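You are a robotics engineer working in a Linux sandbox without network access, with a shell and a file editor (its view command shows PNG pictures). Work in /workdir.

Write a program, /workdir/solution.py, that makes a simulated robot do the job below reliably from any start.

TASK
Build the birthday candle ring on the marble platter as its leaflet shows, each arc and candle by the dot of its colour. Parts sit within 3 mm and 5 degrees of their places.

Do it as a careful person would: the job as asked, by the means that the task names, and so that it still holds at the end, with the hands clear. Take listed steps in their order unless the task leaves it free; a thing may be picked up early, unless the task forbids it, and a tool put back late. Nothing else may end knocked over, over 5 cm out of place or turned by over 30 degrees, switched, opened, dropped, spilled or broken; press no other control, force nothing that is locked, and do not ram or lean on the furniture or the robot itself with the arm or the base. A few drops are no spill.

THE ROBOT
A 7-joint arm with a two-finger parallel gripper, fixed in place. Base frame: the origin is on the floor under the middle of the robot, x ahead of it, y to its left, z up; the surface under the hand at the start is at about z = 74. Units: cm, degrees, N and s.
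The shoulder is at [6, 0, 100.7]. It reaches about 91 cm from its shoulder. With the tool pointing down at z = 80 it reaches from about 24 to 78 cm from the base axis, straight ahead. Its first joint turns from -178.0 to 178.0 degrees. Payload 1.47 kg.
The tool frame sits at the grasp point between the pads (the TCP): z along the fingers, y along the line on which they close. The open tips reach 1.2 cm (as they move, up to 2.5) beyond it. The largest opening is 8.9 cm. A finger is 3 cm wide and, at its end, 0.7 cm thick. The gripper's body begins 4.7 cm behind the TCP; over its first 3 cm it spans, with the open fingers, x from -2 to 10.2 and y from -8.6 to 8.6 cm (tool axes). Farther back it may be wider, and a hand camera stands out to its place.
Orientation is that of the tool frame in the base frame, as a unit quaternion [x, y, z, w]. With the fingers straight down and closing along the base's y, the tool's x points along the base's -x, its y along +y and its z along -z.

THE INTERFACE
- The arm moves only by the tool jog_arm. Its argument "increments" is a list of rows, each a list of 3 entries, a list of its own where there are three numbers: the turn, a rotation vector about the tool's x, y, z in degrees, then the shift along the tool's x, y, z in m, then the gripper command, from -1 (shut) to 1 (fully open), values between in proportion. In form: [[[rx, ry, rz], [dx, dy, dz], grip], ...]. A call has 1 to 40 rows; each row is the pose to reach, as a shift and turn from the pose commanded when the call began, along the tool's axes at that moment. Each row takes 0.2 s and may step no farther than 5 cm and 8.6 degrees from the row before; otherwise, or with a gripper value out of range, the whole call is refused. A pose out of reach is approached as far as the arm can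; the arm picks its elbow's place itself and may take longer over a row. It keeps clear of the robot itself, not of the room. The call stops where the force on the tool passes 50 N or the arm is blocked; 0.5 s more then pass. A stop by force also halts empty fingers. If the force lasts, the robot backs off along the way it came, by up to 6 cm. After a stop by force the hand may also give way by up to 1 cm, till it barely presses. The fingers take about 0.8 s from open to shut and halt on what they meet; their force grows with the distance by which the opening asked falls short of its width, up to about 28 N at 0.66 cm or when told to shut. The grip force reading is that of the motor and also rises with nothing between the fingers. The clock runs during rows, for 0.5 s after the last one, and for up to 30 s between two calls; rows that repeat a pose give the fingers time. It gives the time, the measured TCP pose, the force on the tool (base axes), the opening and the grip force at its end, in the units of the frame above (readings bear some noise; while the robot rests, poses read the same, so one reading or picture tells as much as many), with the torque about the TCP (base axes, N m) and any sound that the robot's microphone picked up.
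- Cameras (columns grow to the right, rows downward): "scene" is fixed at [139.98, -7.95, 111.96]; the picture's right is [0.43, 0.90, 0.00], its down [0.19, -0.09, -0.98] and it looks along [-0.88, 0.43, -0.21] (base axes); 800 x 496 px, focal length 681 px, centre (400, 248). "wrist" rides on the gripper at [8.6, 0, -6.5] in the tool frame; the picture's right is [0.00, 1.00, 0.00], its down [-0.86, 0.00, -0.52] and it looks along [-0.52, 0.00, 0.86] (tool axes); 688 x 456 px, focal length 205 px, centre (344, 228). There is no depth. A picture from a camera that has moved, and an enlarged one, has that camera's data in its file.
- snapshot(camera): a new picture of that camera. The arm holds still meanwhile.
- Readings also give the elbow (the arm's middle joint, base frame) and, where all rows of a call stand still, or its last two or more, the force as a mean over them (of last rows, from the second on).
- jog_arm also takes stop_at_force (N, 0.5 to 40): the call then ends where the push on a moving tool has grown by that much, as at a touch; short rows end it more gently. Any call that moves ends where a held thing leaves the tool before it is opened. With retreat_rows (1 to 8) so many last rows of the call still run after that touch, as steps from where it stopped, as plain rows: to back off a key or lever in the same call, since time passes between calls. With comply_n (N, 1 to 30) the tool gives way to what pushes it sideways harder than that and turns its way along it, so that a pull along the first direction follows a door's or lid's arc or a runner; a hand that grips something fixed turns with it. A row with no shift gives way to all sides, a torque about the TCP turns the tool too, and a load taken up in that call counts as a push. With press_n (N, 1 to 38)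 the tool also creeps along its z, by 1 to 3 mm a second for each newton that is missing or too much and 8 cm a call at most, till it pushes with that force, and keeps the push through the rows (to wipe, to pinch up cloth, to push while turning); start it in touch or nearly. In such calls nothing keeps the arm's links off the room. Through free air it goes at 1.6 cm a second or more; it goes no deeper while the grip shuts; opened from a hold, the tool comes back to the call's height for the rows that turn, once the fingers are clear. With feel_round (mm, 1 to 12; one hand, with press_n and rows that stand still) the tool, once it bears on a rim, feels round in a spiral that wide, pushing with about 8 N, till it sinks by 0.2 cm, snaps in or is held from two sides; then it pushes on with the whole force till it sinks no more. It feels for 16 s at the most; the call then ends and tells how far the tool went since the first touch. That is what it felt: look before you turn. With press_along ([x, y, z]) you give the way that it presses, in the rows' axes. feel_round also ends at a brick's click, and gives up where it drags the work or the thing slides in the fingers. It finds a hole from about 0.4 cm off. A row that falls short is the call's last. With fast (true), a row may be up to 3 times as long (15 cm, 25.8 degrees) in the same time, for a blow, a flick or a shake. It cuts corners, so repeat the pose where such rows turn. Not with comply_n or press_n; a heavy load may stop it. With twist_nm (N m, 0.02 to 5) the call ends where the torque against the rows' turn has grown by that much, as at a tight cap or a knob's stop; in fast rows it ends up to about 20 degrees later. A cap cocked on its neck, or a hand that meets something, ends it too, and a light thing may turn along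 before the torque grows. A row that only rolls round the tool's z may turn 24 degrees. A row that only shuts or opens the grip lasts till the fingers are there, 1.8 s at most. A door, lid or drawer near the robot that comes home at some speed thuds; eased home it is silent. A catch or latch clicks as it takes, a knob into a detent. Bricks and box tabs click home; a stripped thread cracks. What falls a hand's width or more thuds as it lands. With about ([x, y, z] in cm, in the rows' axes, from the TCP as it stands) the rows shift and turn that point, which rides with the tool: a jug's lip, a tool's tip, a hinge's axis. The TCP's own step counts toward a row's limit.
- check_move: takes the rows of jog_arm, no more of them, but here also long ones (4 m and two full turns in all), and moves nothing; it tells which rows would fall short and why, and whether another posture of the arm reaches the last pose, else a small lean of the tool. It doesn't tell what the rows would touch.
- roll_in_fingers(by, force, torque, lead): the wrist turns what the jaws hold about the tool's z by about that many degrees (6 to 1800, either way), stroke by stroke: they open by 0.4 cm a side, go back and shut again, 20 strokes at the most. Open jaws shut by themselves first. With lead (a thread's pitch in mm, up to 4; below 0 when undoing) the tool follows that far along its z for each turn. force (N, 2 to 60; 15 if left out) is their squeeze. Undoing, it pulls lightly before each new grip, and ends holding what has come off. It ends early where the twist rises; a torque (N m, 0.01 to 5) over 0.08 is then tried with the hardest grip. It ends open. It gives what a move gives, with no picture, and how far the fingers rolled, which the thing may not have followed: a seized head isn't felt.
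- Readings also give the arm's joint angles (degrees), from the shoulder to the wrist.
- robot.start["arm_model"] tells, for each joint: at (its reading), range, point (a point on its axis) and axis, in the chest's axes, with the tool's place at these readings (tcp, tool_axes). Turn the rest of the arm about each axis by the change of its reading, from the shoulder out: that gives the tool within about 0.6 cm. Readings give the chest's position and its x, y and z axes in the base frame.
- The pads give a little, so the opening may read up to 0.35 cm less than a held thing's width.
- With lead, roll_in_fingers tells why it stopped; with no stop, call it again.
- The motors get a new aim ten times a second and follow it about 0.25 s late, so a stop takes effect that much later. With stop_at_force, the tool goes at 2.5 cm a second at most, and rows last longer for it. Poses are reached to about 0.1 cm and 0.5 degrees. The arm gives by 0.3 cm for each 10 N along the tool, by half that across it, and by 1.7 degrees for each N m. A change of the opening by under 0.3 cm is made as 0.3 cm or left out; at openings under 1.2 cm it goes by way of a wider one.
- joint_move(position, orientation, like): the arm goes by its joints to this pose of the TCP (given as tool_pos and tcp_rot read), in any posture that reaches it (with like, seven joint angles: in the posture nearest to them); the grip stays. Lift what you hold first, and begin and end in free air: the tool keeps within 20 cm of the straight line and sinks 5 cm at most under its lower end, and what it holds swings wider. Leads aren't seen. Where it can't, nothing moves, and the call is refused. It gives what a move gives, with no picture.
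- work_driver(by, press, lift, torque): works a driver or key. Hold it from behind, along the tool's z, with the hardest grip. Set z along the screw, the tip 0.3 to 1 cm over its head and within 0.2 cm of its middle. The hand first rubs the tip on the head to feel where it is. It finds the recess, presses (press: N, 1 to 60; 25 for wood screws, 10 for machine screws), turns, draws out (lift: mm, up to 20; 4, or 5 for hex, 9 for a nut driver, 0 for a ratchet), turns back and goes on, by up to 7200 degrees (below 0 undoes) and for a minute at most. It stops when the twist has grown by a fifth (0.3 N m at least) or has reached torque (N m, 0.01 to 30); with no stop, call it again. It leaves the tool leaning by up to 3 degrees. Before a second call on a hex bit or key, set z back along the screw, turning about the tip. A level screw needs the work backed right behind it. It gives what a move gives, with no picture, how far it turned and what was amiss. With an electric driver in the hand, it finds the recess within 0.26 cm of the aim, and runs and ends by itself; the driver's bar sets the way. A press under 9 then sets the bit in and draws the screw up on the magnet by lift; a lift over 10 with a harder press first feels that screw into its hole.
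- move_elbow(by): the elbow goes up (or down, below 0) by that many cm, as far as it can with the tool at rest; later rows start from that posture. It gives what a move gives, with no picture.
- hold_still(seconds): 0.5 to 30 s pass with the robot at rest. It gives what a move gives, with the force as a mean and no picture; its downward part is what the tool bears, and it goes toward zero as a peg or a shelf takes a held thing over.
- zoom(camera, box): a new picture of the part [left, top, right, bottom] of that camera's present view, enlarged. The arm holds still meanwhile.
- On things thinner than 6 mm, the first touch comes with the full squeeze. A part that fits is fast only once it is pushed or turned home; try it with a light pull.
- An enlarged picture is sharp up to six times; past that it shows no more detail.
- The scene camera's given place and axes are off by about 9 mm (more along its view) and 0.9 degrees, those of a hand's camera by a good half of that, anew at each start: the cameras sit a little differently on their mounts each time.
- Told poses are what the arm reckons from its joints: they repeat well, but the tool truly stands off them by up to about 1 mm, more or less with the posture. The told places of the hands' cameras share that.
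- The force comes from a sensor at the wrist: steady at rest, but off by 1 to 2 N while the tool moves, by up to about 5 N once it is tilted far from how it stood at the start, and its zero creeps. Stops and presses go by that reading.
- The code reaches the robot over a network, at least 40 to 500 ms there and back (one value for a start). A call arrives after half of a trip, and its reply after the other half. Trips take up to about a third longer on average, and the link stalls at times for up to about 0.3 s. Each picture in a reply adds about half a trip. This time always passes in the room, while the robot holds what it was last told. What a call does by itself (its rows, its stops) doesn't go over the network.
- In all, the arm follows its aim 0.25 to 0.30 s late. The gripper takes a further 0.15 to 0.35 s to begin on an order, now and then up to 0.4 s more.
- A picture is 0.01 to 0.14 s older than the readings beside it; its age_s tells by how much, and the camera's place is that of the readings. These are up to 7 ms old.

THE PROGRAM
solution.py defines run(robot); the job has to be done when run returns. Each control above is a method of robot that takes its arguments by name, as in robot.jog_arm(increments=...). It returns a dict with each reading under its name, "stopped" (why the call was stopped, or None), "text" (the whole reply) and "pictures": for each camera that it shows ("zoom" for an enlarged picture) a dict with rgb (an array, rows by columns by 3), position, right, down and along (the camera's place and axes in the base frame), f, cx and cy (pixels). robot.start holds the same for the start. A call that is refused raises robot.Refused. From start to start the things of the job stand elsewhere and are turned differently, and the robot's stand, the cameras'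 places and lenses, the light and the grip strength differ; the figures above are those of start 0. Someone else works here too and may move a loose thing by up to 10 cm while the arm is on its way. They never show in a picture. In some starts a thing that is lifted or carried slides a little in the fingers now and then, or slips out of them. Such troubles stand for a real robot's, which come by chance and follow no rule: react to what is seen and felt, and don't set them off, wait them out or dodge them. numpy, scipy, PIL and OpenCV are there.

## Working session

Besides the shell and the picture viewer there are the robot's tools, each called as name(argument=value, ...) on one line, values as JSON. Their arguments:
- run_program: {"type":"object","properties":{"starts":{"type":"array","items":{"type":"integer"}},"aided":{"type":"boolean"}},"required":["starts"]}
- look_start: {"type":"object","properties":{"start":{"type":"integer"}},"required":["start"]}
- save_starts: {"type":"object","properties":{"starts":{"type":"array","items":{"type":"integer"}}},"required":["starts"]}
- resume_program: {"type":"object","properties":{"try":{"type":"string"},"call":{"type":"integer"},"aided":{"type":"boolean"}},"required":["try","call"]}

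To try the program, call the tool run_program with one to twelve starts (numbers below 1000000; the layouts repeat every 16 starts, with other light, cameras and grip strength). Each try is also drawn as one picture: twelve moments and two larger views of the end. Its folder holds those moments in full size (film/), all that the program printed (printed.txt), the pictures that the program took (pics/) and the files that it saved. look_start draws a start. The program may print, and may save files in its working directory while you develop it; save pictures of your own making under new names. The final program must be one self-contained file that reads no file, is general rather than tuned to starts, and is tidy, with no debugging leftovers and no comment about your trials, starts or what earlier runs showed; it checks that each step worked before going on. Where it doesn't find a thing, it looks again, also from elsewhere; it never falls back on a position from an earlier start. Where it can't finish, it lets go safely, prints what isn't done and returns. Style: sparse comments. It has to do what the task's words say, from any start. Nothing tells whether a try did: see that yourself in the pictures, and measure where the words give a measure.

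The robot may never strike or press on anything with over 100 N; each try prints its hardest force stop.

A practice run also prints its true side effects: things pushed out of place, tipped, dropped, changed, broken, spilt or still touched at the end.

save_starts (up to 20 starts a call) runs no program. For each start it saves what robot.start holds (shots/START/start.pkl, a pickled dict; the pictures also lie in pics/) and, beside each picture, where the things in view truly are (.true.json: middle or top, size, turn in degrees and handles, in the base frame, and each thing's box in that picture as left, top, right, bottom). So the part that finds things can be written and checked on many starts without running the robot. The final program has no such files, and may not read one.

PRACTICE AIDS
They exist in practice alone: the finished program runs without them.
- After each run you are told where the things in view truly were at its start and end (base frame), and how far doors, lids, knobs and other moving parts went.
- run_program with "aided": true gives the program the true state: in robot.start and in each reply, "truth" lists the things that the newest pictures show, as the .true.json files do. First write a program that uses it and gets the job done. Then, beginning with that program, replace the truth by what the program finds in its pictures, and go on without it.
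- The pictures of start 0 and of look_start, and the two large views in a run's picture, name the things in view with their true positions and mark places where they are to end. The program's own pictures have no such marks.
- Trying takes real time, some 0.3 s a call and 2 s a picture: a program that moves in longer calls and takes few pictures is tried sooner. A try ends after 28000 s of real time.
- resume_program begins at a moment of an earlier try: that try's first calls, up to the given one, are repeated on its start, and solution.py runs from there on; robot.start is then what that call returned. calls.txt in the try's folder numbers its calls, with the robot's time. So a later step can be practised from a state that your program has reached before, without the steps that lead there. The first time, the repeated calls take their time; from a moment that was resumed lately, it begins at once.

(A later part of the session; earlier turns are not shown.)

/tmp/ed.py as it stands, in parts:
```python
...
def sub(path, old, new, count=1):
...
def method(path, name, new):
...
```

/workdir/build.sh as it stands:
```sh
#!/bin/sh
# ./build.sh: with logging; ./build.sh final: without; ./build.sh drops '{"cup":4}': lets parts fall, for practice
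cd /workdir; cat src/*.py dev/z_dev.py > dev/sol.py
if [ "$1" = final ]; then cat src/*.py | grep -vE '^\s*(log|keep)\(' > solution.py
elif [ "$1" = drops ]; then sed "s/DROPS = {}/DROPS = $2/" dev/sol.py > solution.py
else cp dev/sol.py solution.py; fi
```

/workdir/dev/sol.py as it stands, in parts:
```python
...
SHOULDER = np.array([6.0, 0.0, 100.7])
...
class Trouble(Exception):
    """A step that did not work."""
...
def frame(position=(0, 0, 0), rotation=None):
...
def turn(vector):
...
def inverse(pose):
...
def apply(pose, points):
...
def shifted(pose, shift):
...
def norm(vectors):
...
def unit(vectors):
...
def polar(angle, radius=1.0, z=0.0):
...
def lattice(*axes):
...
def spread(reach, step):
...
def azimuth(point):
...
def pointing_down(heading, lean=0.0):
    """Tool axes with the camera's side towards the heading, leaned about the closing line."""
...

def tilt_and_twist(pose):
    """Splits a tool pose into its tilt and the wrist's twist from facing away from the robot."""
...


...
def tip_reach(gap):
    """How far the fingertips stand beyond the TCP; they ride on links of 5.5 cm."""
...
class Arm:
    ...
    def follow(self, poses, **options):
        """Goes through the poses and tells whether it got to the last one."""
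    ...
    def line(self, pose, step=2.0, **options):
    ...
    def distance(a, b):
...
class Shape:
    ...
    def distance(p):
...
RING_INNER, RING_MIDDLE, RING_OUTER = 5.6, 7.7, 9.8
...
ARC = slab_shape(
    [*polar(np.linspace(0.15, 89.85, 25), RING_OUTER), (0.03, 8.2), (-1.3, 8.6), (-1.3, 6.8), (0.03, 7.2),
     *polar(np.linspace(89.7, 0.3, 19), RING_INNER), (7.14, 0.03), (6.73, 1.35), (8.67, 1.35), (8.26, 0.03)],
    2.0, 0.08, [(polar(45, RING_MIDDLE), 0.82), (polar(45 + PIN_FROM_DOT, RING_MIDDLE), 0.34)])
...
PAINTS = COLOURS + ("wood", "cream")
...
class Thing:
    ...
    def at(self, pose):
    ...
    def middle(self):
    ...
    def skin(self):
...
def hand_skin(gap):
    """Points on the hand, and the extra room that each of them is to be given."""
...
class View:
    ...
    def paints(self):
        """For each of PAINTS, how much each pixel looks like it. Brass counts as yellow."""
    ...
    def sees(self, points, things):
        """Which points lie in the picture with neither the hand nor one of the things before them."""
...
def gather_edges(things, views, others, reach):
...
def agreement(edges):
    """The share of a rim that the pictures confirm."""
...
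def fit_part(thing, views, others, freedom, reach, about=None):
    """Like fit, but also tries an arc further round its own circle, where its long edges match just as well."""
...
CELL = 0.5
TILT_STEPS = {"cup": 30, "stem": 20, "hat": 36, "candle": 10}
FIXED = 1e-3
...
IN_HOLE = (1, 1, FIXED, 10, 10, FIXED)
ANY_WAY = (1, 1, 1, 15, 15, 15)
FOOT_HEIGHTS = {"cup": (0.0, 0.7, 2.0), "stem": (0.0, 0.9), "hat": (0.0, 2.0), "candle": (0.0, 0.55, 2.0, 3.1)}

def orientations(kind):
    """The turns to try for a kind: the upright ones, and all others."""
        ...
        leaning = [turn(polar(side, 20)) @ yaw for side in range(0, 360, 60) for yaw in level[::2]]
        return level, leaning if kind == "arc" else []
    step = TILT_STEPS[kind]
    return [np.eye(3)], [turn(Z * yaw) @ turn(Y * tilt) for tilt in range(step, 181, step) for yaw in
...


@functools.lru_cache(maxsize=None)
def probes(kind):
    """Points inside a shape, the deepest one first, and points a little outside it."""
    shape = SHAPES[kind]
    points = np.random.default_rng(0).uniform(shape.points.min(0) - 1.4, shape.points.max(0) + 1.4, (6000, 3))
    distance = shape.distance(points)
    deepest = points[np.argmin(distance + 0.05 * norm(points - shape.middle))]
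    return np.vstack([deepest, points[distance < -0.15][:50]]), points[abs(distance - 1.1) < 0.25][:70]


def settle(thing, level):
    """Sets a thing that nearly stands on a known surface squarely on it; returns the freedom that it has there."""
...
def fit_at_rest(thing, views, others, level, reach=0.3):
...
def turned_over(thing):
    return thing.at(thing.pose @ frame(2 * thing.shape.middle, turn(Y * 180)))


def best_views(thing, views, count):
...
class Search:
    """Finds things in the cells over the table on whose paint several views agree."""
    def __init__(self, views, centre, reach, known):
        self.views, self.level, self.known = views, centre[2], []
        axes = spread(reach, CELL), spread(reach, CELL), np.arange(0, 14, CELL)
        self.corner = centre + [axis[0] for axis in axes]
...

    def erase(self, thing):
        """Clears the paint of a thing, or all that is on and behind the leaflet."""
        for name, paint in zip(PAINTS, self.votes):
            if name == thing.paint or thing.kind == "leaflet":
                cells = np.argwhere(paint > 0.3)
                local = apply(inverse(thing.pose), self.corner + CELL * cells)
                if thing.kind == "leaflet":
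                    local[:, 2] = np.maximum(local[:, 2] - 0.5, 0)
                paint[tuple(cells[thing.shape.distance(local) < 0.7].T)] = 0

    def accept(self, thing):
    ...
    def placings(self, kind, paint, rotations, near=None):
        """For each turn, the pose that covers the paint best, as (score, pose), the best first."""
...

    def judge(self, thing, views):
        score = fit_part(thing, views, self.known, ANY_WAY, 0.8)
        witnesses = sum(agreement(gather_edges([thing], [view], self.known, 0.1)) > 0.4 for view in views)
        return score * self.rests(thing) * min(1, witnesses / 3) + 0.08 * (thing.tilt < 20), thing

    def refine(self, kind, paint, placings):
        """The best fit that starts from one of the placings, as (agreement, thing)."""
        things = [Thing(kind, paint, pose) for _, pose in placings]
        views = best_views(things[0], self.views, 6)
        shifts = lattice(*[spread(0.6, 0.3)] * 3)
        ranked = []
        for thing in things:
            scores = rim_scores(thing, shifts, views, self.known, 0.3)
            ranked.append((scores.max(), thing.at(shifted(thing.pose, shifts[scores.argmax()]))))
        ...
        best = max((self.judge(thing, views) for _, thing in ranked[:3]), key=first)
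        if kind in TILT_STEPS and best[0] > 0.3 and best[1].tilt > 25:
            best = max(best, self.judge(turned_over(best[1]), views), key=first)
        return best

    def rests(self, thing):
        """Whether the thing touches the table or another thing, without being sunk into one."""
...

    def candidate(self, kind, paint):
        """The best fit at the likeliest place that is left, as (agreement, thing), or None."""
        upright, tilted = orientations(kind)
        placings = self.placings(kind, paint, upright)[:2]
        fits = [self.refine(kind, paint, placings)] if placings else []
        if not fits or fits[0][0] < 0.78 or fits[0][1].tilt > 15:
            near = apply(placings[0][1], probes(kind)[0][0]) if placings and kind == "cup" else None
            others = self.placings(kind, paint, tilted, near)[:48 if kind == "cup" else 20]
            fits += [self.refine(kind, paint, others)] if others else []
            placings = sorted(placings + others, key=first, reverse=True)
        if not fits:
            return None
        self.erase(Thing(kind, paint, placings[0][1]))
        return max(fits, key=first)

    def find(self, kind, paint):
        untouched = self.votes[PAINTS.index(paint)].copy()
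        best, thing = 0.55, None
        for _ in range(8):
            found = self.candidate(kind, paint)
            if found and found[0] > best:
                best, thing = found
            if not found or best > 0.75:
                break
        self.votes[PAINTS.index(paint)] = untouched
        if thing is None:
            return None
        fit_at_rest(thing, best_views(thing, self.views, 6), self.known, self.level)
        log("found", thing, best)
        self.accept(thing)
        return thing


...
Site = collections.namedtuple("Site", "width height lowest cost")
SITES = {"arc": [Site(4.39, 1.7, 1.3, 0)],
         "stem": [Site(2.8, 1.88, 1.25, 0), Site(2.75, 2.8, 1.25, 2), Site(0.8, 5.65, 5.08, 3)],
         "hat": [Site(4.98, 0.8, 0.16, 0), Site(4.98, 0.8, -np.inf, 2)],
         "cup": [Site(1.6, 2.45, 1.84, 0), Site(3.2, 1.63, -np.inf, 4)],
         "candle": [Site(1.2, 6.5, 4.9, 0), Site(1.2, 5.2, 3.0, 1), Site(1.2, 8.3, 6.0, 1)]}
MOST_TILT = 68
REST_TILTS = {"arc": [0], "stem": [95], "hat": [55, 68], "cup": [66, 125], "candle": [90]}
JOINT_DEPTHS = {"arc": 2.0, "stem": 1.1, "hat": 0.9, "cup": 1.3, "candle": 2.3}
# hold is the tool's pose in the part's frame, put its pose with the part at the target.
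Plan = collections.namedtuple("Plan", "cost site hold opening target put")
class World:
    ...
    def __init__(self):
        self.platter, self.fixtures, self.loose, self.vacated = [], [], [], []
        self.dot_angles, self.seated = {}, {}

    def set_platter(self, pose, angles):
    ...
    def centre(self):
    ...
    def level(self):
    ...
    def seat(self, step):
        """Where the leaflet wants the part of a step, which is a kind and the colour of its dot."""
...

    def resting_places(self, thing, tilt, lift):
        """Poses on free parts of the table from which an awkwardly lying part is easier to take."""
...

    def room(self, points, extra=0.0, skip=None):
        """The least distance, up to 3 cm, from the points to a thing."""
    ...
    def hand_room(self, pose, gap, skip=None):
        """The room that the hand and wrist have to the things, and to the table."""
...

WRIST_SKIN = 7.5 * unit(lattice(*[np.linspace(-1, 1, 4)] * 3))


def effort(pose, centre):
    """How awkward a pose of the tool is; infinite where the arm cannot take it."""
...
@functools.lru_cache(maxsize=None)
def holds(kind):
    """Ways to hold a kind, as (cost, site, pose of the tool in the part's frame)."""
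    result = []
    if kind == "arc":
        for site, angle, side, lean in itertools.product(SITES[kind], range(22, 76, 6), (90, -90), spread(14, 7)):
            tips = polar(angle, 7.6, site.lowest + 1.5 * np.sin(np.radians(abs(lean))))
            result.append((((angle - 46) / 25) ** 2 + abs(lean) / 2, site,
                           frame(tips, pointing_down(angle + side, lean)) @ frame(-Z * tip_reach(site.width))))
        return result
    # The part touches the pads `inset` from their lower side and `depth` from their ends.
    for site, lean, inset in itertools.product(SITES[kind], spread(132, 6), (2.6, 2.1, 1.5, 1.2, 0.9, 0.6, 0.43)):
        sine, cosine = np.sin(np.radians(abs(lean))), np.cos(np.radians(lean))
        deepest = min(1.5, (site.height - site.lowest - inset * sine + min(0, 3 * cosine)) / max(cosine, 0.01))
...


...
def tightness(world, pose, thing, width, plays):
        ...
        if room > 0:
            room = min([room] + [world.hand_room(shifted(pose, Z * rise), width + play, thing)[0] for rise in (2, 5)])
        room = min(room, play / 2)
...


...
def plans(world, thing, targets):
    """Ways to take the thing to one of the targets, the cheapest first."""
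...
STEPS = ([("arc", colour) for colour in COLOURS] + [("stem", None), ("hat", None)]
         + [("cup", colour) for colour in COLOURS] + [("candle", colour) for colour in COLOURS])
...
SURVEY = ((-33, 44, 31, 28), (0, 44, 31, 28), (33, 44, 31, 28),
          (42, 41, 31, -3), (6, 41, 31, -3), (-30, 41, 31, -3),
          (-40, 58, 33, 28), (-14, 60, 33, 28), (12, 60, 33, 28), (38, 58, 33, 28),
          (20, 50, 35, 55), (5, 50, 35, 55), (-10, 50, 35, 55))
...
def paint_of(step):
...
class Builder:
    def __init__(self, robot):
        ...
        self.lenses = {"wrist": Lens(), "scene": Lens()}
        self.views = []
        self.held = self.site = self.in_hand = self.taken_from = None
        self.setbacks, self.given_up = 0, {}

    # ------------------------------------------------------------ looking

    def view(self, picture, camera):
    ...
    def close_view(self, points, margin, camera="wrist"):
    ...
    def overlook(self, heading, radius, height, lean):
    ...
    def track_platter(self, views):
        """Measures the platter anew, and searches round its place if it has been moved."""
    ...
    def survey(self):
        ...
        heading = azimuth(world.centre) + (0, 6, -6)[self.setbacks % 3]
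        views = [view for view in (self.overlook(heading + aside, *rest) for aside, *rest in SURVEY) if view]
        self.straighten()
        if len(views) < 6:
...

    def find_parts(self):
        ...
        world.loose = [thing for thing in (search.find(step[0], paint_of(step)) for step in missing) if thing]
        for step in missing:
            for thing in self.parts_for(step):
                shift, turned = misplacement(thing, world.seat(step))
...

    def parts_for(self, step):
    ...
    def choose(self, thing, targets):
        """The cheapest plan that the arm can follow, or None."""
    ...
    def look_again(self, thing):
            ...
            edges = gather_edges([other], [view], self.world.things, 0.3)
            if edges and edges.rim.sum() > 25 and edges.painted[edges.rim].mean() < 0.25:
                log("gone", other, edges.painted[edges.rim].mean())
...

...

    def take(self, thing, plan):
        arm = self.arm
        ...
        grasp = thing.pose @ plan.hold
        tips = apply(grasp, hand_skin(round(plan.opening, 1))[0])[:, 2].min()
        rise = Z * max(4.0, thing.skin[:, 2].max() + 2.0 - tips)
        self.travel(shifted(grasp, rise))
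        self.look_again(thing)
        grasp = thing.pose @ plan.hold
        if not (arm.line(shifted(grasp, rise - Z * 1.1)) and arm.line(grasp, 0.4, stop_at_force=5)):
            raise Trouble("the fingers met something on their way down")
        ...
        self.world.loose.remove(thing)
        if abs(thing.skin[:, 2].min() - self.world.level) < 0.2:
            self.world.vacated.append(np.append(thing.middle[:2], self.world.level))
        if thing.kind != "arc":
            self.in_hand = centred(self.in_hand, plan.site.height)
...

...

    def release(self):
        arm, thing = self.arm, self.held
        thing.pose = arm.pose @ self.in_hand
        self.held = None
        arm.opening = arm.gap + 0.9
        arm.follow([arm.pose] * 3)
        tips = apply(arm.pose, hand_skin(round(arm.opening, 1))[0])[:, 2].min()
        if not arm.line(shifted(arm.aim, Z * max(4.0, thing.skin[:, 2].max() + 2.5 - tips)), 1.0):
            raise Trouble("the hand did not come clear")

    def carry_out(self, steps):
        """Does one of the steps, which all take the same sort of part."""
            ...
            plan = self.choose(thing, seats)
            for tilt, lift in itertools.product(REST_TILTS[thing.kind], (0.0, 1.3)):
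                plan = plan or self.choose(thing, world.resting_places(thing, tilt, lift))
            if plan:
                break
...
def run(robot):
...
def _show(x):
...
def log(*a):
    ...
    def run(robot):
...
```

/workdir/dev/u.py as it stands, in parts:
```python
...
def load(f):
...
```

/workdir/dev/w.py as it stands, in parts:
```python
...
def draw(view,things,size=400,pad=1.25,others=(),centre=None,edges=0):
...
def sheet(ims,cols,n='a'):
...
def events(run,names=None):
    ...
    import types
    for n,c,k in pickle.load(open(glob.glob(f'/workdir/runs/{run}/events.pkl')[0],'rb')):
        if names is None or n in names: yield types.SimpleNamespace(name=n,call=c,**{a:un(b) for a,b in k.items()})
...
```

View /workdir/v/a.png

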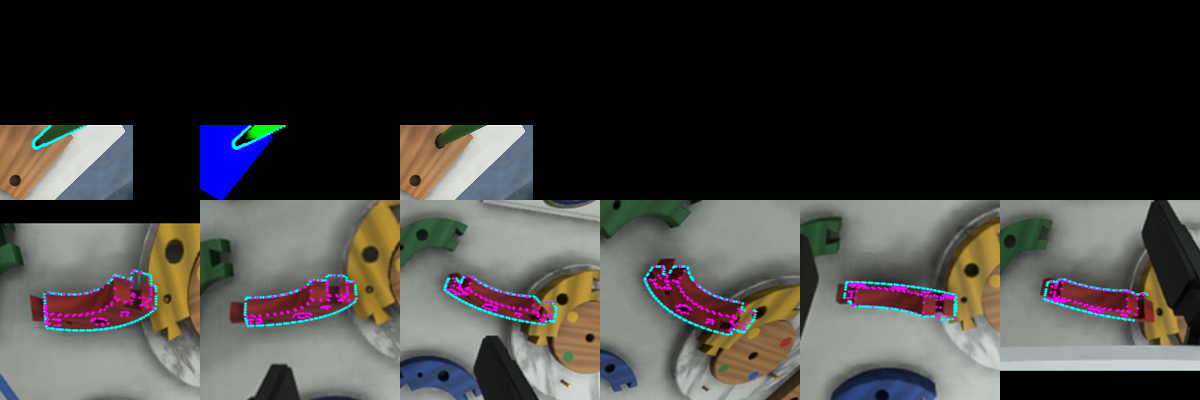

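```bash
cd /workdir/dev && export OMP_NUM_THREADS=1 OPENBLAS_NUM_THREADS=1 && cat > mk.py <<'E'
# splits the saved surveys into single files
import pickle,glob,os
os.makedirs('/workdir/dev/sv',exist_ok=True)
for f in sorted(glob.glob('/workdir/runs/*/events.pkl')):
    r=f.split('/')[-2]
    if glob.glob(f'/workdir/dev/sv/{r}_*'): continue
    for n,c,k in pickle.load(open(f,'rb')):
        if n=='survey' and len(k['views'])>=11: pickle.dump([(n,c,k)],open(f'/workdir/dev/sv/{r}_{c:03d}.pkl','wb'))
E
python3 mk.py; ls sv | wc -l; python3 - <<'E'
from ed import *
sub('/workdir/dev/w.py',"open(glob.glob(f'/workdir/runs/{run}/events.pkl')[0],'rb')","open(run if run.endswith('.pkl') else glob.glob(f'/workdir/runs/{run}/events.pkl')[0],'rb')")
E
cat > bench.py <<'E'
from w import *
import sys,sol,multiprocessing as mp,os,zlib
def spoil(V,seed):
    r=np.random.default_rng(seed); blur=r.uniform(0,0.9); gain=r.uniform(.7,1.25)*r.uniform(.94,1.06,3); noise=r.uniform(0,4); gamma=r.uniform(.88,1.14)
    f=lambda x:np.clip((x/255.)**gamma*255*gain,0,255)
    for v in V: v.rgb=np.uint8(np.clip(f(cv2.GaussianBlur(v.rgb.astype(np.float32),(0,0),blur+.01))+r.normal(0,noise,v.rgb.shape),0,255))
    V[0].lens.white=f(V[0].lens.white)
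def builder(f,seed=0):
    e=next(events(f)); V=e.views; L=V[0].lens
    for v in V: v.lens=L
    if seed: spoil(V,seed+zlib.crc32(f.encode()))
    B=Builder.__new__(Builder); B.world=world_of(e.things); B.views=V; B.setbacks=0
    B.world.seated={s:t for s,t in B.world.seated.items()}
    B.track_platter(V)
    return B
def one(a):
    f,seed=a; t0=time.process_time(); B=builder(f,seed); W=B.world; sc=[]
    sol.log=lambda *a: sc.append((a[1].kind,round(float(a[2]),2))) if a[0]=='found' else None
    if len(W.seated)==14: return f,[],[],[],0
    B.find_parts()
    need=[(s[0],paint_of(s)) for s in STEPS if s not in W.seated]+[('rack','wood'),('leaflet',None)]
    for t in W.loose+W.fixtures: need.remove((t.kind,t.paint))
    return f,need,[sol._show(t) for t in W.loose if t.tilt>6 or t.pose[2,3]-W.level>.8],sc,time.process_time()-t0
if __name__=='__main__':
    seed=int(sys.argv[2]) if len(sys.argv)>2 else 0
    S={};T=[]
    for f,need,odd,sc,t in mp.Pool(2).imap(one,[(f,seed) for f in sorted(glob.glob(f'sv/{sys.argv[1]}.pkl'))]):
        if need or odd and '-v' in sys.argv: print(f[3:-4],'MISSING'*bool(need),*need,*odd,flush=True)
        T.append(t)
        for k,s in sc: S.setdefault(k,[]).append(s)
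    for k in S: print(k,len(S[k]),np.percentile(S[k],(0,5,50)))
    print('time',np.percentile(T,(50,100)))
E
cd ..; ./build.sh; cd dev; python3 bench.py '01[0-9]*' 0 -v
```

```text
134
010_start0_1015 MISSING ('cup', 'yellow')
010_start0_182  <cream stem [43.71,58.51,75.57] t95.0 b148>
010_start0_240  <cream stem [14.32,32.11,75.54] t95.6 b-171>
010_start0_385  <yellow cup [58.47,54.36,74.66] t64.9 b75>
010_start0_444  <yellow cup [12.54,32.17,74.6] t62.6 b-169>
010_start0_523 MISSING ('cup', 'yellow')
010_start0_599 MISSING ('cup', 'yellow')
010_start0_629 MISSING ('cup', 'yellow')
010_start0_659 MISSING ('cup', 'yellow')
010_start0_689 MISSING ('cup', 'yellow')
010_start0_719 MISSING ('cup', 'yellow')
010_start0_749 MISSING ('cup', 'yellow')
010_start0_793 MISSING ('cup', 'yellow') <yellow candle [50.66,48.39,75.99] t0.3 b-110>
010_start0_860 MISSING ('cup', 'yellow') <red candle [53.53,39.71,75.99] t0.6 b-167>
010_start0_895 MISSING ('cup', 'yellow') <red candle [53.56,39.75,75.99] t0.7 b-145>
010_start0_962 MISSING ('cup', 'yellow')
010_start13_047  <cream stem [56.91,-41.71,74.7] t72.7 b14>
010_start13_1017 MISSING ('cup', 'yellow') <blue candle [43.47,-44.17,75.97] t0.2 b167>
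010_start13_1052 MISSING ('cup', 'yellow') <blue candle [43.48,-44.18,75.97] t0.4 b149>
010_start13_1087 MISSING ('cup', 'yellow') <blue candle [43.46,-44.2,75.97] t0.3 b118>
010_start13_1121 MISSING ('cup', 'yellow') <blue candle [43.45,-44.17,75.97] t0.1 b135>
010_start13_1156 MISSING ('cup', 'yellow') <blue candle [43.5,-44.18,75.97] t0.3 b160>
010_start13_197  <cream stem [55.74,-0.32,75.53] t95.9 b112>
010_start13_467 MISSING ('cup', 'yellow')
010_start13_534 MISSING ('cup', 'yellow')
010_start13_610 MISSING ('cup', 'yellow')
010_start13_639 MISSING ('cup', 'yellow')
010_start13_669 MISSING ('cup', 'yellow')
010_start13_699 MISSING ('cup', 'yellow')
010_start13_728 MISSING ('cup', 'yellow')
010_start13_758 MISSING ('cup', 'yellow')
010_start13_802 MISSING ('cup', 'yellow') <yellow candle [48.36,-41.12,75.97] t72.6 b112>
010_start13_882 MISSING ('cup', 'yellow') <red candle [41.69,-42.58,75.97] t0.3 b49>
010_start13_916 MISSING ('cup', 'yellow') <red candle [41.72,-42.54,75.97] t0.2 b179>
010_start13_983 MISSING ('cup', 'yellow') <blue candle [43.47,-44.17,75.97] t0.2 b128>
010_start4_1009  <blue candle [37.09,-48.63,75.92] t0.1 b70> <green candle [29.75,-50.49,75.92] t0.3 b-2>
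010_start4_1043  <blue candle [37.13,-48.65,75.92] t0.2 b125> <green candle [29.76,-50.46,75.92] t0.3 b-47>
010_start4_179  <cream stem [48.32,-36.52,77.93] t0.2 b49>
010_start4_309  <yellow cup [56.25,-47.91,74.55] t65.1 b42>
010_start4_594  <red candle [38.59,-47.99,75.92] t0.6 b84>
010_start4_660  <blue candle [37.11,-48.67,75.92] t0.3 b94>
010_start4_694  <blue candle [37.11,-48.63,75.92] t0.1 b94>
010_start4_728  <blue candle [37.14,-48.66,75.92] t0.2 b123>
010_start4_762  <blue candle [37.11,-48.67,75.92] t0.4 b86>
010_start4_796  <blue candle [37.1,-48.66,75.92] t0.3 b84>
010_start4_830  <blue candle [37.13,-48.65,75.92] t0.2 b119>
010_start4_873  <blue candle [37.12,-48.66,75.92] t0.3 b89> <green candle [29.77,-50.47,75.92] t0.2 b-61>
010_start4_907  <blue candle [37.08,-48.63,75.92] t0.1 b37> <green candle [29.76,-50.49,75.92] t0.2 b-3>
010_start4_941  <blue candle [37.15,-48.65,75.92] t0.3 b141> <green candle [29.77,-50.46,75.92] t0.2 b-42>
010_start4_975  <blue candle [37.11,-48.66,75.92] t0.3 b91> <green candle [29.77,-50.45,75.92] t0.3 b-75>
010_start7_181  <cream stem [59.68,-48.82,75.51] t94.0 b66>
010_start7_237  <cream stem [45.05,-13.36,75.58] t96.8 b91>
010_start7_448  <yellow cup [47.64,-39.11,78.0] t1.1 b-121>
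010_start7_536  <yellow cup [24.17,-40.08,74.73] t69.2 b45>
010_start7_615  <yellow candle [42.86,-52.97,75.98] t0.5 b103>
010_start7_681  <red candle [38.93,-47.94,75.98] t0.6 b38>
010_start7_747  <blue candle [37.63,-53.06,75.98] t0.4 b125>
011_start24_047 MISSING ('hat', 'red')
Still running in the background as job /tmp/bash_jobs.1000/7641850eea03 (pid 4712).
```

```bash
sed -n '/011_start24_047/,$p' /tmp/bash_jobs.1000/7641850eea03/stdout | cut -c1-150; cd /workdir/dev && export OMP_NUM_THREADS=1 OPENBLAS_NUM_THREADS=1 && mkdir -p sv_old && mv sv/010_start0_{599,629,659,689,719,749,962,1015,895}.pkl sv/010_start13_{1017,1052,1087,1121,1156,534,610,639,669,699,728,758,916}.pkl sv/010_start4_{1009,1043,694,728,762,796,830,907,941,975}.pkl sv_old/ && cat > t21.py <<'E'
from bench import *
B=builder('sv/'+sys.argv[1]+'.pkl',int(sys.argv[3]) if len(sys.argv)>3 else 0)
j=Search.judge
def judge(self,t,v):
    a=sol._show(t); r=j(self,t,v)
    if t.kind==sys.argv[2]: print('  ',a[1:].split(' ',2)[2],'->',sol._show(r[1]),round(float(r[0]),2),round(agreement(gather_edges([r[1]],v,self.known,.1)),2),self.rests(r[1]))
    return r
Search.judge=judge
sol.log=lambda *a: print(*map(sol._show,a)) if a[0]=='found' and a[1].kind==sys.argv[2] else None
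B.find_parts()
E
python3 t21.py 015_start17_104 cup | sed -n '12,24p'
```

```text
011_start24_047 MISSING ('hat', 'red')
015_start17_104 MISSING ('cup', 'yellow')
015_start21_047  <yellow cup [52.73,33.88,74.51] t63.1 b-91>
015_start21_084  <yellow cup [52.75,33.91,74.54] t63.3 b-91>
015_start29_047  <cream stem [56.8,-41.61,74.95] t75.6 b13>
015_start29_115 MISSING ('arc', 'red') <cream stem [56.83,-41.63,74.83] t74.6 b13>
015_start29_147  <red arc [51.82,-7.61,83.16] t68.6 b108> <cream stem [56.8,-41.65,74.88] t74.5 b13>
015_start29_202  <cream stem [56.79,-41.62,74.86] t76.0 b12>
015_start29_330  <cream stem [44.09,-5.35,75.66] t95.8 b106>
015_start31_047 MISSING ('hat', 'red') <yellow cup [50.67,55.9,74.71] t68.0 b145>
015_start31_193 MISSING ('hat', 'red') <yellow cup [50.69,55.93,74.74] t68.6 b146>
015_start31_225 MISSING ('hat', 'red') <yellow cup [50.69,55.95,74.63] t67.1 b145>
015_start31_257 MISSING ('hat', 'red') ('cup', 'yellow')
015_start31_289 MISSING ('hat', 'red') <yellow cup [50.67,55.95,74.72] t67.3 b147>
015_start31_321 MISSING ('hat', 'red') <yellow cup [50.68,55.98,74.63] t65.9 b147>
015_start31_353 MISSING ('hat', 'red') <yellow cup [50.65,55.91,74.68] t68.1 b144>
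015_start31_582 MISSING ('hat', 'red')
rack 106 [0.88 0.89 0.95]
arc 94 [0.77  0.837 0.95 ]
hat 38 [0.86 0.92 0.95]
candle 368 [0.83 0.88 0.96]
cup 224 [0.68  0.782 0.95 ]
stem 34 [0.78  0.79  0.875]
time [13.247 41.625]
   [18.75,62.52,75.07] t90.0 b-55> -> <yellow cup [18.79,62.47,75.08] t89.9 b-56> 0.0 0.0 False
   [19.92,59.83,75.38] t60.0 b98> -> <yellow cup [19.97,59.35,75.68] t59.6 b100> 0.0 0.52 False
   [19.03,60.17,75.38] t60.0 b65> -> <yellow cup [19.22,59.57,75.33] t60.8 b68> 0.0 0.34 False
   [18.74,60.41,75.38] t0.0 b0> -> <yellow cup [19.48,60.06,76.33] t8.7 b76> 0.08 0.4 False
   [18.06,60.36,75.35] t30.0 b-120> -> <yellow cup [19.04,60.58,75.94] t27.4 b-119> 0.0 0.45 False
   [18.31,60.0,75.35] t30.0 b180> -> <yellow cup [18.84,59.45,76.74] t40.1 b178> 0.0 0.45 False
   [18.75,62.52,75.07] t90.0 b-55> -> <yellow cup [18.79,62.47,75.08] t89.9 b-56> 0.0 0.0 False
   [17.24,59.21,75.38] t0.0 b0> -> <yellow cup [17.93,59.12,76.52] t11.1 b152> 0.08 0.49 False
   [16.21,57.7,75.35] t30.0 b180> -> <yellow cup [16.11,56.93,75.68] t32.4 b-176> 0.0 0.49 False
   [15.97,57.56,75.05] t30.0 b120> -> <yellow cup [15.62,57.07,74.44] t29.9 b113> 0.0 0.41 False
   [17.06,57.36,74.45] t30.0 b-120> -> <yellow cup [17.1,56.61,75.01] t31.9 b-117> 0.0 0.0 False
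   [16.14,56.61,75.38] t0.0 b0> -> <yellow cup [16.25,55.86,75.83] t9.4 b-37> 0.08 0.63 False
   [15.51,57.0,75.05] t30.0 b180> -> <yellow cup [15.85,56.58,74.83] t32.0 b174> 0.0 0.0 False
```

```bash
cd /workdir/dev && export OMP_NUM_THREADS=1 OPENBLAS_NUM_THREADS=1 && cat > t22.py <<'E'
from bench import *
import copy
ims=[]
for n,t in (('015_start17_104',Thing('cup','yellow',frame((48.78,34.72,74.0)))),('015_start31_257',Thing('cup','yellow',frame((50.68,55.94,74.7),turn(Z*145)@turn(Y*67))))):
    B=builder(f'sv/{n}.pkl'); W=B.world
    S=Search(B.views,W.centre,46,W.built+W.fixtures)
    up,tl=orientations('cup')
    print('true',[round(float(p[0]),2) for p in S.placings('cup','yellow',up,t.middle)[:1]+S.placings('cup','yellow',tl,t.middle)[:1]])
    for x in W.loose:
        if x.kind!='cup': S.accept(x)
    for i in range(14):
        p=S.placings('cup','yellow',up)[0]; print(round(float(p[0]),2),np.round(p[1][:3,3]).astype(int),end=' '); S.erase(Thing('cup','yellow',p[1]))
    V=B.views
    ims+=[draw(v,[],100,1.8,centre=t) for v in V]
    for v in V:
        u=copy.copy(v); u.rgb=np.uint8(np.dstack([v.paints[1],v.paints[0],v.paints[4]])*255); ims.append(draw(u,[],100,1.8,centre=t))
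sheet(ims,13)
E
python3 t22.py
```

```text
true [0.67, 0.89]
0.9 [17 35 74] 0.9 [35 30 74] 0.87 [38 64 74] 0.82 [20 61 75] 0.85 [18 60 75] 0.84 [17 58 75] 0.84 [15 56 75] 0.84 [15 54 75] 0.76 [20 59 75] 0.75 [21 63 75] 0.7 [20 56 76] 0.68 [22 60 75] 0.67 [50 34 74] 0.67 [19 57 74] true [0.91, 0.97]
0.91 [50 57 74] 0.89 [41 29 74] 0.89 [66 29 74] 0.84 [60 64 74] 0.78 [30 51 75] 0.75 [34 55 75] 0.74 [32 54 75] 0.71 [34 53 75] 0.66 [36 55 74] 0.66 [68 28 74] 0.64 [30 49 75] 0.6 [72 66 74] 0.59 [33 52 74] 0.56 [74 67 74] 
```

View /workdir/v/a.png

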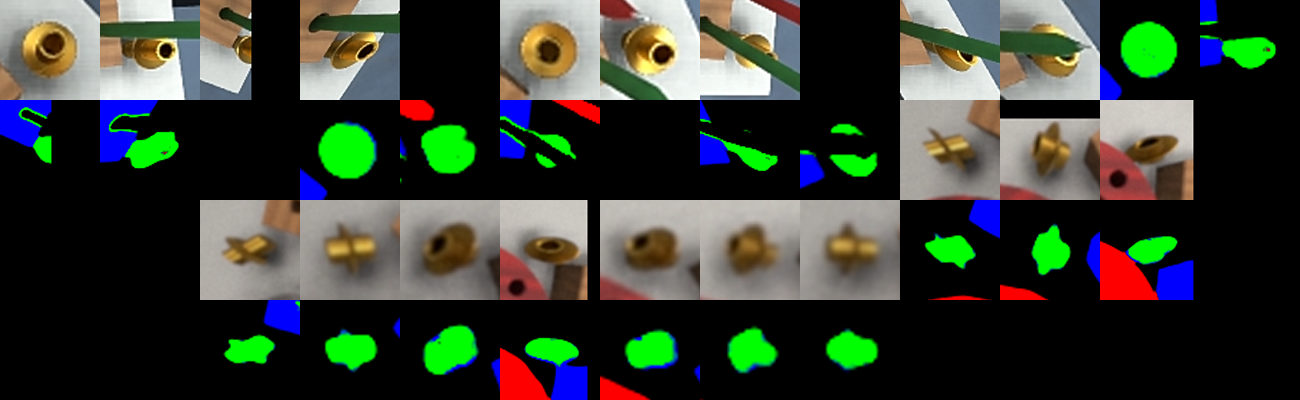

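```bash
cp -r /workdir/src /tmp/src_015; cd /workdir/dev && export OMP_NUM_THREADS=1 OPENBLAS_NUM_THREADS=1 && cat ed.py | head -20; python3 - <<'E'
from ed import *
sub(E,'''ANY_WAY = (1, 1, 1, 15, 15, 15)
''','''UPRIGHT = (1, 1, 1, FIXED, FIXED, 15)
ANY_WAY = (1, 1, 1, 15, 15, 15)
''')
sub(E,'''        return level, leaning if kind == "arc" else []
''','''        on_edge = [yaw @ turn(Y * 90) @ turn(Z * spin) for spin in (-60, -45, -30, 135) for yaw in level[::2]]
        return level, leaning + on_edge if kind == "arc" else []
''')
sub(E,'''    """Points inside a shape, the deepest one first, and points a little outside it."""
''','''    """Points within a shape's outline, the deepest one first, and points a little outside it."""
''')
sub(E,'''    deepest = points[np.argmin(distance + 0.05 * norm(points - shape.middle))]
    return np.vstack([deepest, points[distance < -0.15][:50]]), points[abs(distance - 1.1) < 0.25][:70]
''','''    deepest, inside = points[np.argmin(distance + 0.05 * norm(points - shape.middle))], points[distance < -0.15]
    if kind == "cup":
        deepest, inside = shape.middle, 0.2 * shape.middle + 0.8 * points[distance < 0]
    return np.vstack([deepest, inside[:50]]), points[abs(distance - 1.1) < 0.25][:70]
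''')
sub(E,'''    return thing.at(thing.pose @ frame(2 * thing.shape.middle, turn(Y * 180)))
''','''    return thing.at(thing.pose @ frame(2 * Z * thing.shape.middle, turn(polar(45, 180))))
''')
sub(E,'''        self.views, self.level, self.known = views, centre[2], []
''','''        self.views, self.level, self.known, self.doubts = views, centre[2], [], []
''')
method(E,'erase','''    def erase(self, thing):
        """Clears a thing's paint round it, and all paint in the marble, or on and behind the leaflet."""
        for name, paint in zip(PAINTS, self.votes):
            if thing.paint in (name, None):
                cells = np.argwhere(paint > 0.3)
                local = apply(inverse(thing.pose), self.corner + CELL * cells)
                if thing.kind == "leaflet":
                    local[:, 2] = np.maximum(local[:, 2] - 0.5, 0)
                paint[tuple(cells[thing.shape.distance(local) < (0.1 if thing.kind == "marble" else 0.7)].T)] = 0
''')
method(E,'judge','''    def judge(self, thing, views):
        """Fits the thing, at first upright if it is so, and returns how likely that is, with the fitted thing."""
        best = 0.0, thing
        for freedom, favour in ((UPRIGHT, 0.03), (ANY_WAY, 0.0))[int(thing.tilt > 1):]:
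            thing = thing.at(thing.pose)
            score = fit_part(thing, views, self.known, freedom, 0.8)
            witnesses = sum(agreement(gather_edges([thing], [view], self.known, 0.1)) > 0.4 for view in views)
            score = score * min(1, witnesses / 3) + favour + 0.05 * (thing.tilt < 20)
            best = max(best, (score * self.rests(thing), thing), key=first)
            if best[0] > 0.86:
                break
        return best
''')
sub(E,'''        if kind in TILT_STEPS and best[0] > 0.3 and best[1].tilt > 25:
''','''        if best[0] > 0.3 and (best[1].tilt > 25 or best[0] < 0.86 and kind != "rack"):
''')
method(E,'candidate','''    def candidate(self, kind, paint):
        """The best fit at the likeliest place that is left, as (agreement, thing), or None."""
        upright, tilted = orientations(kind)
        placings = self.placings(kind, paint, upright)[:2]
        fits = [self.refine(kind, paint, placings)] if placings else []
        if not fits or fits[0][0] < 0.78 or fits[0][1].tilt > 15:
            near = apply(placings[0][1], probes(kind)[0][0]) if placings and kind == "cup" else None
            others = self.placings(kind, paint, tilted, near)[:48 if kind == "cup" else 20]
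            fits += [self.refine(kind, paint, others)] if others else []
            placings = sorted(placings + others, key=first, reverse=True)
        if not fits:
            return None
        self.erase(Thing(kind, paint, placings[0][1]))
        return max(fits, key=first)
''')
method(E,'find','''    def find(self, kind, paint):
        """A thing of that kind and paint. If none is sure, the likeliest places are noted as doubts."""
        untouched, found = self.votes[PAINTS.index(paint)].copy(), []
        for score, thing in itertools.islice(iter(lambda: self.candidate(kind, paint), None), 8):
            found.append((score, thing))
            if score > 0.75:
                break
        self.votes[PAINTS.index(paint)] = untouched
        score, thing = max(found, key=first, default=(0.0, None))
        if score < 0.55:
            self.doubts += [thing, found[0][1]][:1 + (thing is not found[0][1])] if found else []
            return None
        fit_at_rest(thing, best_views(thing, self.views, 6), self.known, self.level)
        log("found", thing, score)
        self.accept(thing)
        return thing
''')
sub(G,"edges.rim.sum() > 25 and","edges.rim.sum() > 70 and")
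E
cd ..; ./build.sh; cd dev; python3 bench.py '01[1-9]*' 0 -v
```

```text
import re
def sub(path, old, new, count=1):
    s=open(path).read(); assert old in s, (path, old[:60]); open(path,'w').write(s.replace(old,new,count))
def method(path, name, new):
    s=open(path).read()
    m=re.search(r'^( *)def '+name+r'\(.*?(?=^\1(?:def |# -|@|class )|^\S|\Z)', s, re.S|re.M); assert m, name
    tail=m[0][len(m[0].rstrip('\n')):]
    open(path,'w').write(s[:m.start()]+(new.strip('\n')+tail if new else '')+s[m.end():])
G='/workdir/src/g_job.py'; F='/workdir/src/f_plan.py'; E='/workdir/src/e_search.py'; D='/workdir/src/d_vision.py'; B='/workdir/src/b_arm.py'; A='/workdir/src/a_base.py'; C='/workdir/src/c_shapes.py'
015_start21_047  <yellow cup [52.72,33.88,74.52] t63.3 b-91>
015_start21_084  <yellow cup [52.75,33.91,74.53] t63.3 b-91>
015_start29_047  <cream stem [56.8,-41.61,74.95] t75.6 b13>
015_start29_115  <red arc [50.02,-6.98,83.88] t111.4 b-119> <cream stem [56.83,-41.63,74.83] t74.6 b13>
015_start29_147  <red arc [50.1,-7.02,83.81] t111.8 b-119> <cream stem [56.8,-41.65,74.88] t74.5 b13>
015_start29_202  <cream stem [56.79,-41.62,74.86] t76.0 b12>
015_start29_330  <cream stem [44.09,-5.35,75.66] t95.8 b106>
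015_start31_047  <yellow cup [50.67,55.9,74.72] t68.1 b145>
015_start31_193  <yellow cup [50.69,55.94,74.73] t68.3 b147>
015_start31_225  <yellow cup [50.7,55.94,74.64] t67.2 b146>
015_start31_257  <yellow cup [50.66,55.89,74.74] t69.0 b143>
015_start31_289  <yellow cup [50.68,55.95,74.71] t67.6 b146>
015_start31_321  <yellow cup [50.68,55.97,74.62] t66.3 b147>
015_start31_353  <yellow cup [50.66,55.92,74.68] t68.1 b144>
rack 35 [0.88 0.88 0.93]
arc 79 [0.77  0.839 0.95 ]
hat 31 [0.79  0.805 0.91 ]
candle 136 [0.85  0.867 0.94 ]
cup 130 [0.67  0.748 0.94 ]
stem 24 [0.78  0.792 0.865]
time [ 9.278 29.603]
```

```bash
cd /workdir/dev && export OMP_NUM_THREADS=1 OPENBLAS_NUM_THREADS=1 && cat > t22.py <<'E'
from bench import *
B=builder('sv/015_start29_115.pkl'); B.find_parts(); W=B.world
t=B.parts_for(('arc','red'))[0]; V=best_views(t,B.views,6)
print([round(agreement(gather_edges([x],V,W.things,.1)),2) for x in (t,)], t.skin[:,2].min()-W.level, [(o.kind,round(float(o.distance(t.skin).min()),2)) for o in W.things if o is not t and o.distance(t.skin).min()<1])
sheet([draw(v,[t],300,1.5) for v in V[::2]]+[draw(v,[],300,1.5,centre=t) for v in V[::2]],3)
pickle.dump([(x.kind,x.paint,x.pose) for x in W.things],open('edge.pkl','wb'))
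E
python3 t22.py; cp sol.py /tmp/sol_b.py; (python3 bench.py '01[1-9]*' 1 > /tmp/b1.txt 2>&1 &)
```

```text
[0.85] 0.015389687929896922 [('marble', 0.59), ('arc', -0.15)]
```

View /workdir/v/a.png

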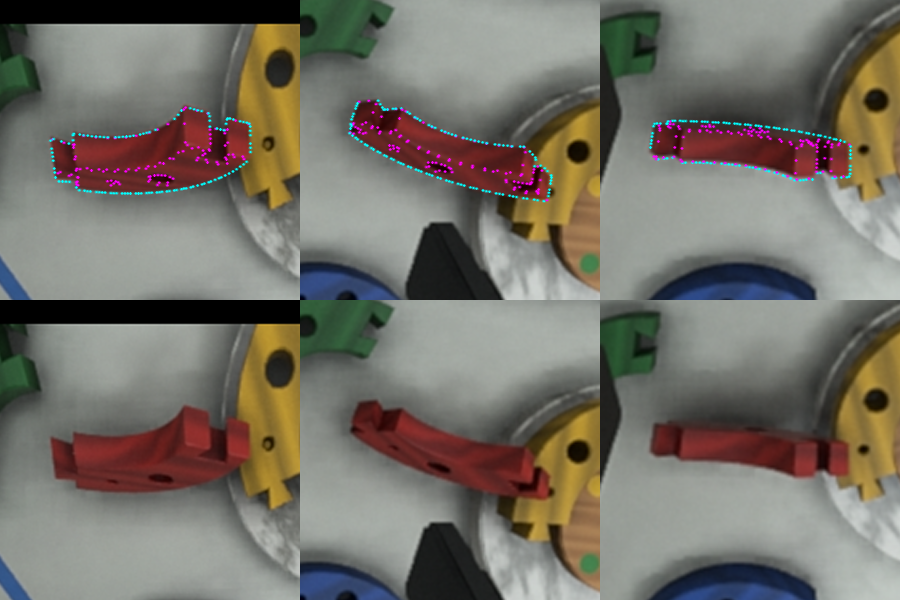

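```bash
cd /workdir/dev && export OMP_NUM_THREADS=1 OPENBLAS_NUM_THREADS=1 && python3 - <<'E'
from ed import *
sub(A,'''def tilt_and_twist(pose):''','''def upward(pose):
    """The steepest way up that lies in the plane of the pads."""
    return unit(Z - pose[2, 1] * pose[:3, 1])


def tilt_and_twist(pose):''')
sub(F,'''SITES = {"arc": [Site(4.39, 1.7, 1.3, 0)],''','''SITES = {"arc": [Site(4.39, 1.7, 1.3, 0), Site(4.45, 0.0, -np.inf, 3), Site(2.05, 1.0, -np.inf, 0)],''')
sub(F,'''REST_TILTS = {"arc": [0], "stem": [95], "hat": [55, 68], "cup": [66, 125], "candle": [90]}
''','''# Tilt and spin with which a part is laid down, so that it settles as near to upright as can be.
RESTS = {"arc": [(0, 0), (55, -45), (55, 135), (50, 45), (50, -135), (62, 45), (62, -135)],
         "stem": [(95, 0)], "hat": [(55, 0), (68, 0)], "cup": [(66, 0), (125, 0)], "candle": [(90, 0)]}
''')
sub(F,'''        self.platter, self.fixtures, self.loose, self.vacated = [], [], [], []
        self.dot_angles, self.seated = {}, {}
''','''        self.platter, self.fixtures, self.loose = [], [], []
        self.dot_angles, self.seated = {}, {}
        self.table = np.zeros((0, 2))
''')
method(F,'resting_places','''    def widen_table(self):
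        """The table is only trusted between things that have been seen standing on it."""
        points = np.vstack([self.table] + [thing.skin[:, :2] for thing in self.things if thing.tilt < 5])
        self.table = cv2.convexHull(points.astype(np.float32))[:, 0]

    def resting_places(self, thing, tilt, spin, lift):
        """Poses on free parts of the table from which an awkwardly lying part is easier to take."""
        inland = {tuple(spot): cv2.pointPolygonTest(self.table, spot[:2].tolist(), True)
                  for spot in self.centre + lattice(spread(36, 2), spread(36, 2), [1])}
        spots = [spot for spot in inland if inland[spot] > 2.5 and self.room(np.array([spot]), skip=thing) > 2.9]
        rolls = thing.kind != "arc"
        footprint = ROLLING_ROOM if rolls else (thing.shape.skin[::6] - thing.shape.middle) @ turn(Z * -spin)
        places = []
        for aside in (-110, 110) if rolls else range(0, 360, 30):
            ranked = []
            for spot in map(np.array, spots):
                heading = turn(Z * (azimuth(spot) + aside))
                if rolls and heading[:, 0] @ (spot - self.centre) < 0 or self.room(spot + footprint @ heading.T, skip=thing) < 1:
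                    continue
                rotation = heading @ turn(Y * tilt) @ turn(Z * spin)
                lying = thing.at(frame(spot - rotation @ thing.shape.middle, rotation))
                ease = 2 * min(inland[tuple(spot)], 8) + 4 * self.room(spot + 1.5 * footprint @ heading.T, skip=thing)
                ranked.append((abs(norm((spot - SHOULDER)[:2]) - 45) - ease,
                               shifted(lying.pose, Z * (self.level + lift - lying.skin[:, 2].min()))))
            places += [pose for _, pose in sorted(ranked, key=first)[:9 if rolls else 5:4]]
        return dict(enumerate(places))
''')
sub(F,'''

WRIST_SKIN = 7.5 * unit(lattice(*[np.linspace(-1, 1, 4)] * 3))
''','')
sub(F,'''# hold is the tool's pose''','''WRIST_SKIN = 7.5 * unit(lattice(*[np.linspace(-1, 1, 4)] * 3))
ROLLING_ROOM = polar(np.arange(0, 360, 20)[:, None], np.array([0, 3, 6])).reshape(-1, 3)
# hold is the tool's pose''')
method(F,'holds','''def holds(kind):
    """Ways to hold a kind, as (cost, site, pose of the tool in the part's frame)."""
    if kind == "arc":
        return list(arc_holds())
    result = []
    for site, lean, inset in itertools.product(SITES[kind], spread(132, 6), (2.6, 2.1, 1.5, 1.2, 0.9, 0.6, 0.43)):
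        sine, cosine = np.sin(np.radians(abs(lean))), np.cos(np.radians(lean))
        deepest = min(1.5, (site.height - site.lowest - inset * sine + min(0, 3 * cosine)) / max(cosine, 0.01))
        for depth in {depth for depth in (deepest, 0.8, 0.35) if 0.34 < depth <= deepest}:
            result.append((site.cost + 0.4 / min(inset, 3 - inset) + 0.6 / depth, site, pinch(site, lean, inset, depth)))
    return result
''')
sub(F,'''@functools.lru_cache(maxsize=None)
def holds(kind):''','''def pinch(site, lean, inset, depth):
    """The tool's pose when the pads touch the site `inset` from their lower side and `depth` from their ends."""
    contact = np.array([np.copysign(1, lean) * (inset - 1.5), 0, tip_reach(site.width) - depth])
    return frame(Z * site.height, pointing_down(0, lean)) @ frame(-contact)


def arc_holds():
    """An arc is held from the top; one that lies upside down from below, and one on edge by its faces."""
    top, below, faces = SITES["arc"]
    for angle, side in itertools.product(range(22, 76, 6), (90, -90)):
        across, off_middle = frame(polar(angle, 7.6), turn(Z * (angle + side))), ((angle - 46) / 25) ** 2
        for lean in spread(14, 7):
            rise = top.lowest - top.height + 1.5 * np.sin(np.radians(abs(lean)))
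            yield off_middle + abs(lean) / 2, top, shifted(across, Z * rise) @ pinch(top, lean, 1.5, 0)
        for lean in (-130, -122, -114, 114, 122, 130):
            yield below.cost, below, across @ pinch(below, lean, 2.1, 1.3)
        for radius, way in ((RING_INNER + 0.8, -90), (RING_OUTER - 0.8, 90)):
            sideways = frame(polar(angle, radius, faces.height), turn(Z * angle) @ turn(Y * way) @ turn(Z * side))
            yield off_middle, faces, sideways @ frame(-Z * faces.height) @ pinch(faces, 0, 1.5, 1)


@functools.lru_cache(maxsize=None)
def holds(kind):''')
sub(F,"shifted(pose, Z * rise), width + play, thing)[0] for rise in (2, 5)])","shifted(pose, upward(pose) * rise), width + play, thing)[0]\n                                 for rise in (2, 5)])")
sub(G,'''            for tilt, lift in itertools.product(REST_TILTS[thing.kind], (0.0, 1.3)):
                plan = plan or self.choose(thing, world.resting_places(thing, tilt, lift))
''','''            for rest, lift in itertools.product(RESTS[thing.kind], (0.0, 1.3)):
                plan = plan or self.choose(thing, world.resting_places(thing, *rest, lift))
''')
sub(G,'''        if abs(thing.skin[:, 2].min() - self.world.level) < 0.2:
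            self.world.vacated.append(np.append(thing.middle[:2], self.world.level))
''','')
sub(G,'''        tips = apply(grasp, hand_skin(round(plan.opening, 1))[0])[:, 2].min()
        rise = Z * max(4.0, thing.skin[:, 2].max() + 2.0 - tips)
''','''        rise = self.clear_of(thing, grasp, 2.0)
''')
sub(G,"shifted(grasp, rise - Z * 1.1)","shifted(grasp, rise - unit(rise) * 1.1)")
sub(G,'''    def take(self, thing, plan):''','''    def clear_of(self, thing, pose, room):
        """The shift that takes the open fingers from the pose to that far over the thing."""
        tips = apply(pose, hand_skin(round(self.arm.opening, 1))[0])[:, 2].min()
        return upward(pose) * max(4.0, thing.skin[:, 2].max() + room - tips)

    def take(self, thing, plan):''')
method(G,'release','''    def release(self):
        """Lets go and rises; a tilted part is given room to settle."""
        arm, thing = self.arm, self.held
        thing.pose = arm.pose @ self.in_hand
        self.held = None
        wide = thing.tilt > 25 and min(self.world.hand_room(arm.pose, arm.gap + 2.5)) > 0.1
        arm.opening = arm.gap + (2.5 if wide else 0.9)
        arm.follow([arm.pose] * 3)
        if not arm.line(shifted(arm.aim, self.clear_of(thing, arm.pose, 2.5)), 1.0):
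            raise Trouble("the hand did not come clear")
''')
sub(G,'''        for step in missing:
            for thing in self.parts_for(step):''','''        world.widen_table()
        self.doubts = search.doubts[:2]
        for step in missing:
            for thing in self.parts_for(step):''')
sub(G,"        self.views = []\n","        self.views, self.doubts = [], []\n")
sub(G,'''        views = [view for view in (self.overlook(heading + aside, *rest) for aside, *rest in SURVEY) if view]
''','''        views = []
        for aside, *rest in SURVEY:
            if view := self.overlook(heading + aside, *rest):
                doubts = [thing for thing in self.doubts if view.sees(thing.skin, []).all()]
                views += [view] + [self.close_view(thing.skin, 5) for thing in doubts]
''')
E
cd ..; cat src/*.py dev/z_dev.py > dev/sol.py; cd dev; cat > t23.py <<'E'
from w import *
import sol,sys
T=[Thing(*x) for x in pickle.load(open('edge.pkl','rb'))]
W=world_of(T); W.widen_table()
def solve(W,t,step):
    t0=time.time(); P=plans(W,t,{step:W.seat(step)}); how='direct'
    for rest,lift in itertools.product(RESTS[t.kind],(0,1.3)):
        if not P:
            pl=W.resting_places(t,*rest,lift); P=plans(W,t,pl); how=(rest,lift,len(pl))
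    print(sol._show(t),how,brief(t,P),np.round(P[0].put[:3,3]) if P else '',round(time.time()-t0),flush=True)
if __name__=='__main__':
    t=[x for x in W.loose if x.paint=='red' and x.kind=='arc'][0]
    solve(W,t,('arc','red'))
    for yaw in (0,70,130,200):
        u=turned_over(Thing('arc','red',frame((40,-6.5,W.level))@frame(rotation=turn(Z*yaw))@frame(-ARC.middle*(1,1,0))))
        t.pose=u.pose; print(round(W.room(t.skin,skip=t),1),end=' '); solve(W,t,('arc','red'))
E
python3 t23.py; cat /tmp/b1.txt
```

```text
<red arc [50.02,-6.98,83.88] t111.4 b-119> ((55, -45), 0, 24) 4(w2.05 24,36) [46. -5. 79.] 2
-0.9 <red arc [35.75,-11.41,76.04] t180.0 b90> ((62, -135), 0, 24) 22(w4.45 58,62) [45. -9. 82.] 6
-0.9 <red arc [43.16,-12.17,76.04] t180.0 b160> ((62, 45), 0, 24) 20(w4.45 66,52) [48. -3. 80.] 5
-0.3 <red arc [46.5,-6.6,76.04] t180.0 b-140> ((62, -135), 1.3, 24) --  6
-0.9 <red arc [42.31,-0.43,76.04] t180.0 b-70> ((62, 45), 1.3, 24) 14(w4.45 58,60) [48. -3. 81.] 5
015_start21_084 MISSING ('cup', 'yellow') <yellow cup [52.73,33.91,74.53] t63.3 b-91>
rack 35 [0.85 0.87 0.92]
arc 79 [0.76  0.819 0.94 ]
hat 31 [0.78 0.8  0.91]
candle 136 [0.81 0.85 0.94]
cup 129 [0.66 0.73 0.93]
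stem 24 [0.79  0.792 0.84 ]
time [10.836 33.529]
```

```bash
cd /workdir/dev && export OMP_NUM_THREADS=1 OPENBLAS_NUM_THREADS=1 && python3 - <<'E'
from ed import *
sub(F,"(62, 45), (62, -135)],","(62, 45), (62, -135), (180, 45)],")
sub(F,"for aside in (-110, 110) if rolls else","for aside in (-110, 110) if rolls or tilt > 90 else")
sub(F,'''        for lean in (-130, -122, -114, 114, 122, 130):
            yield below.cost, below, across @ pinch(below, lean, 2.1, 1.3)
''','''        for lean in (-130, -122, -114, 114, 122, 130, 180):
            yield below.cost, below, across @ pinch(below, lean, 1.5 if lean == 180 else 2.1, 1.3)
''')
E
cd ..; ./build.sh; cd dev; python3 t21.py 015_start21_084 cup 1 | grep -E '\[4[45]\.[0-9]+,4[78]|found' | head -12
```

```text
found <yellow cup [42.08,31.73,73.9] t0.0 b37> 0.94
found <yellow cup [52.73,33.91,74.53] t63.3 b-91> 0.85
   [44.42,47.75,74.95] t0.0 b0> -> <yellow cup [44.68,47.9,74.66] t0.0 b19> 0.93 0.85 True
found <yellow cup [44.69,47.92,74.6] t0.0 b45> 0.93
```

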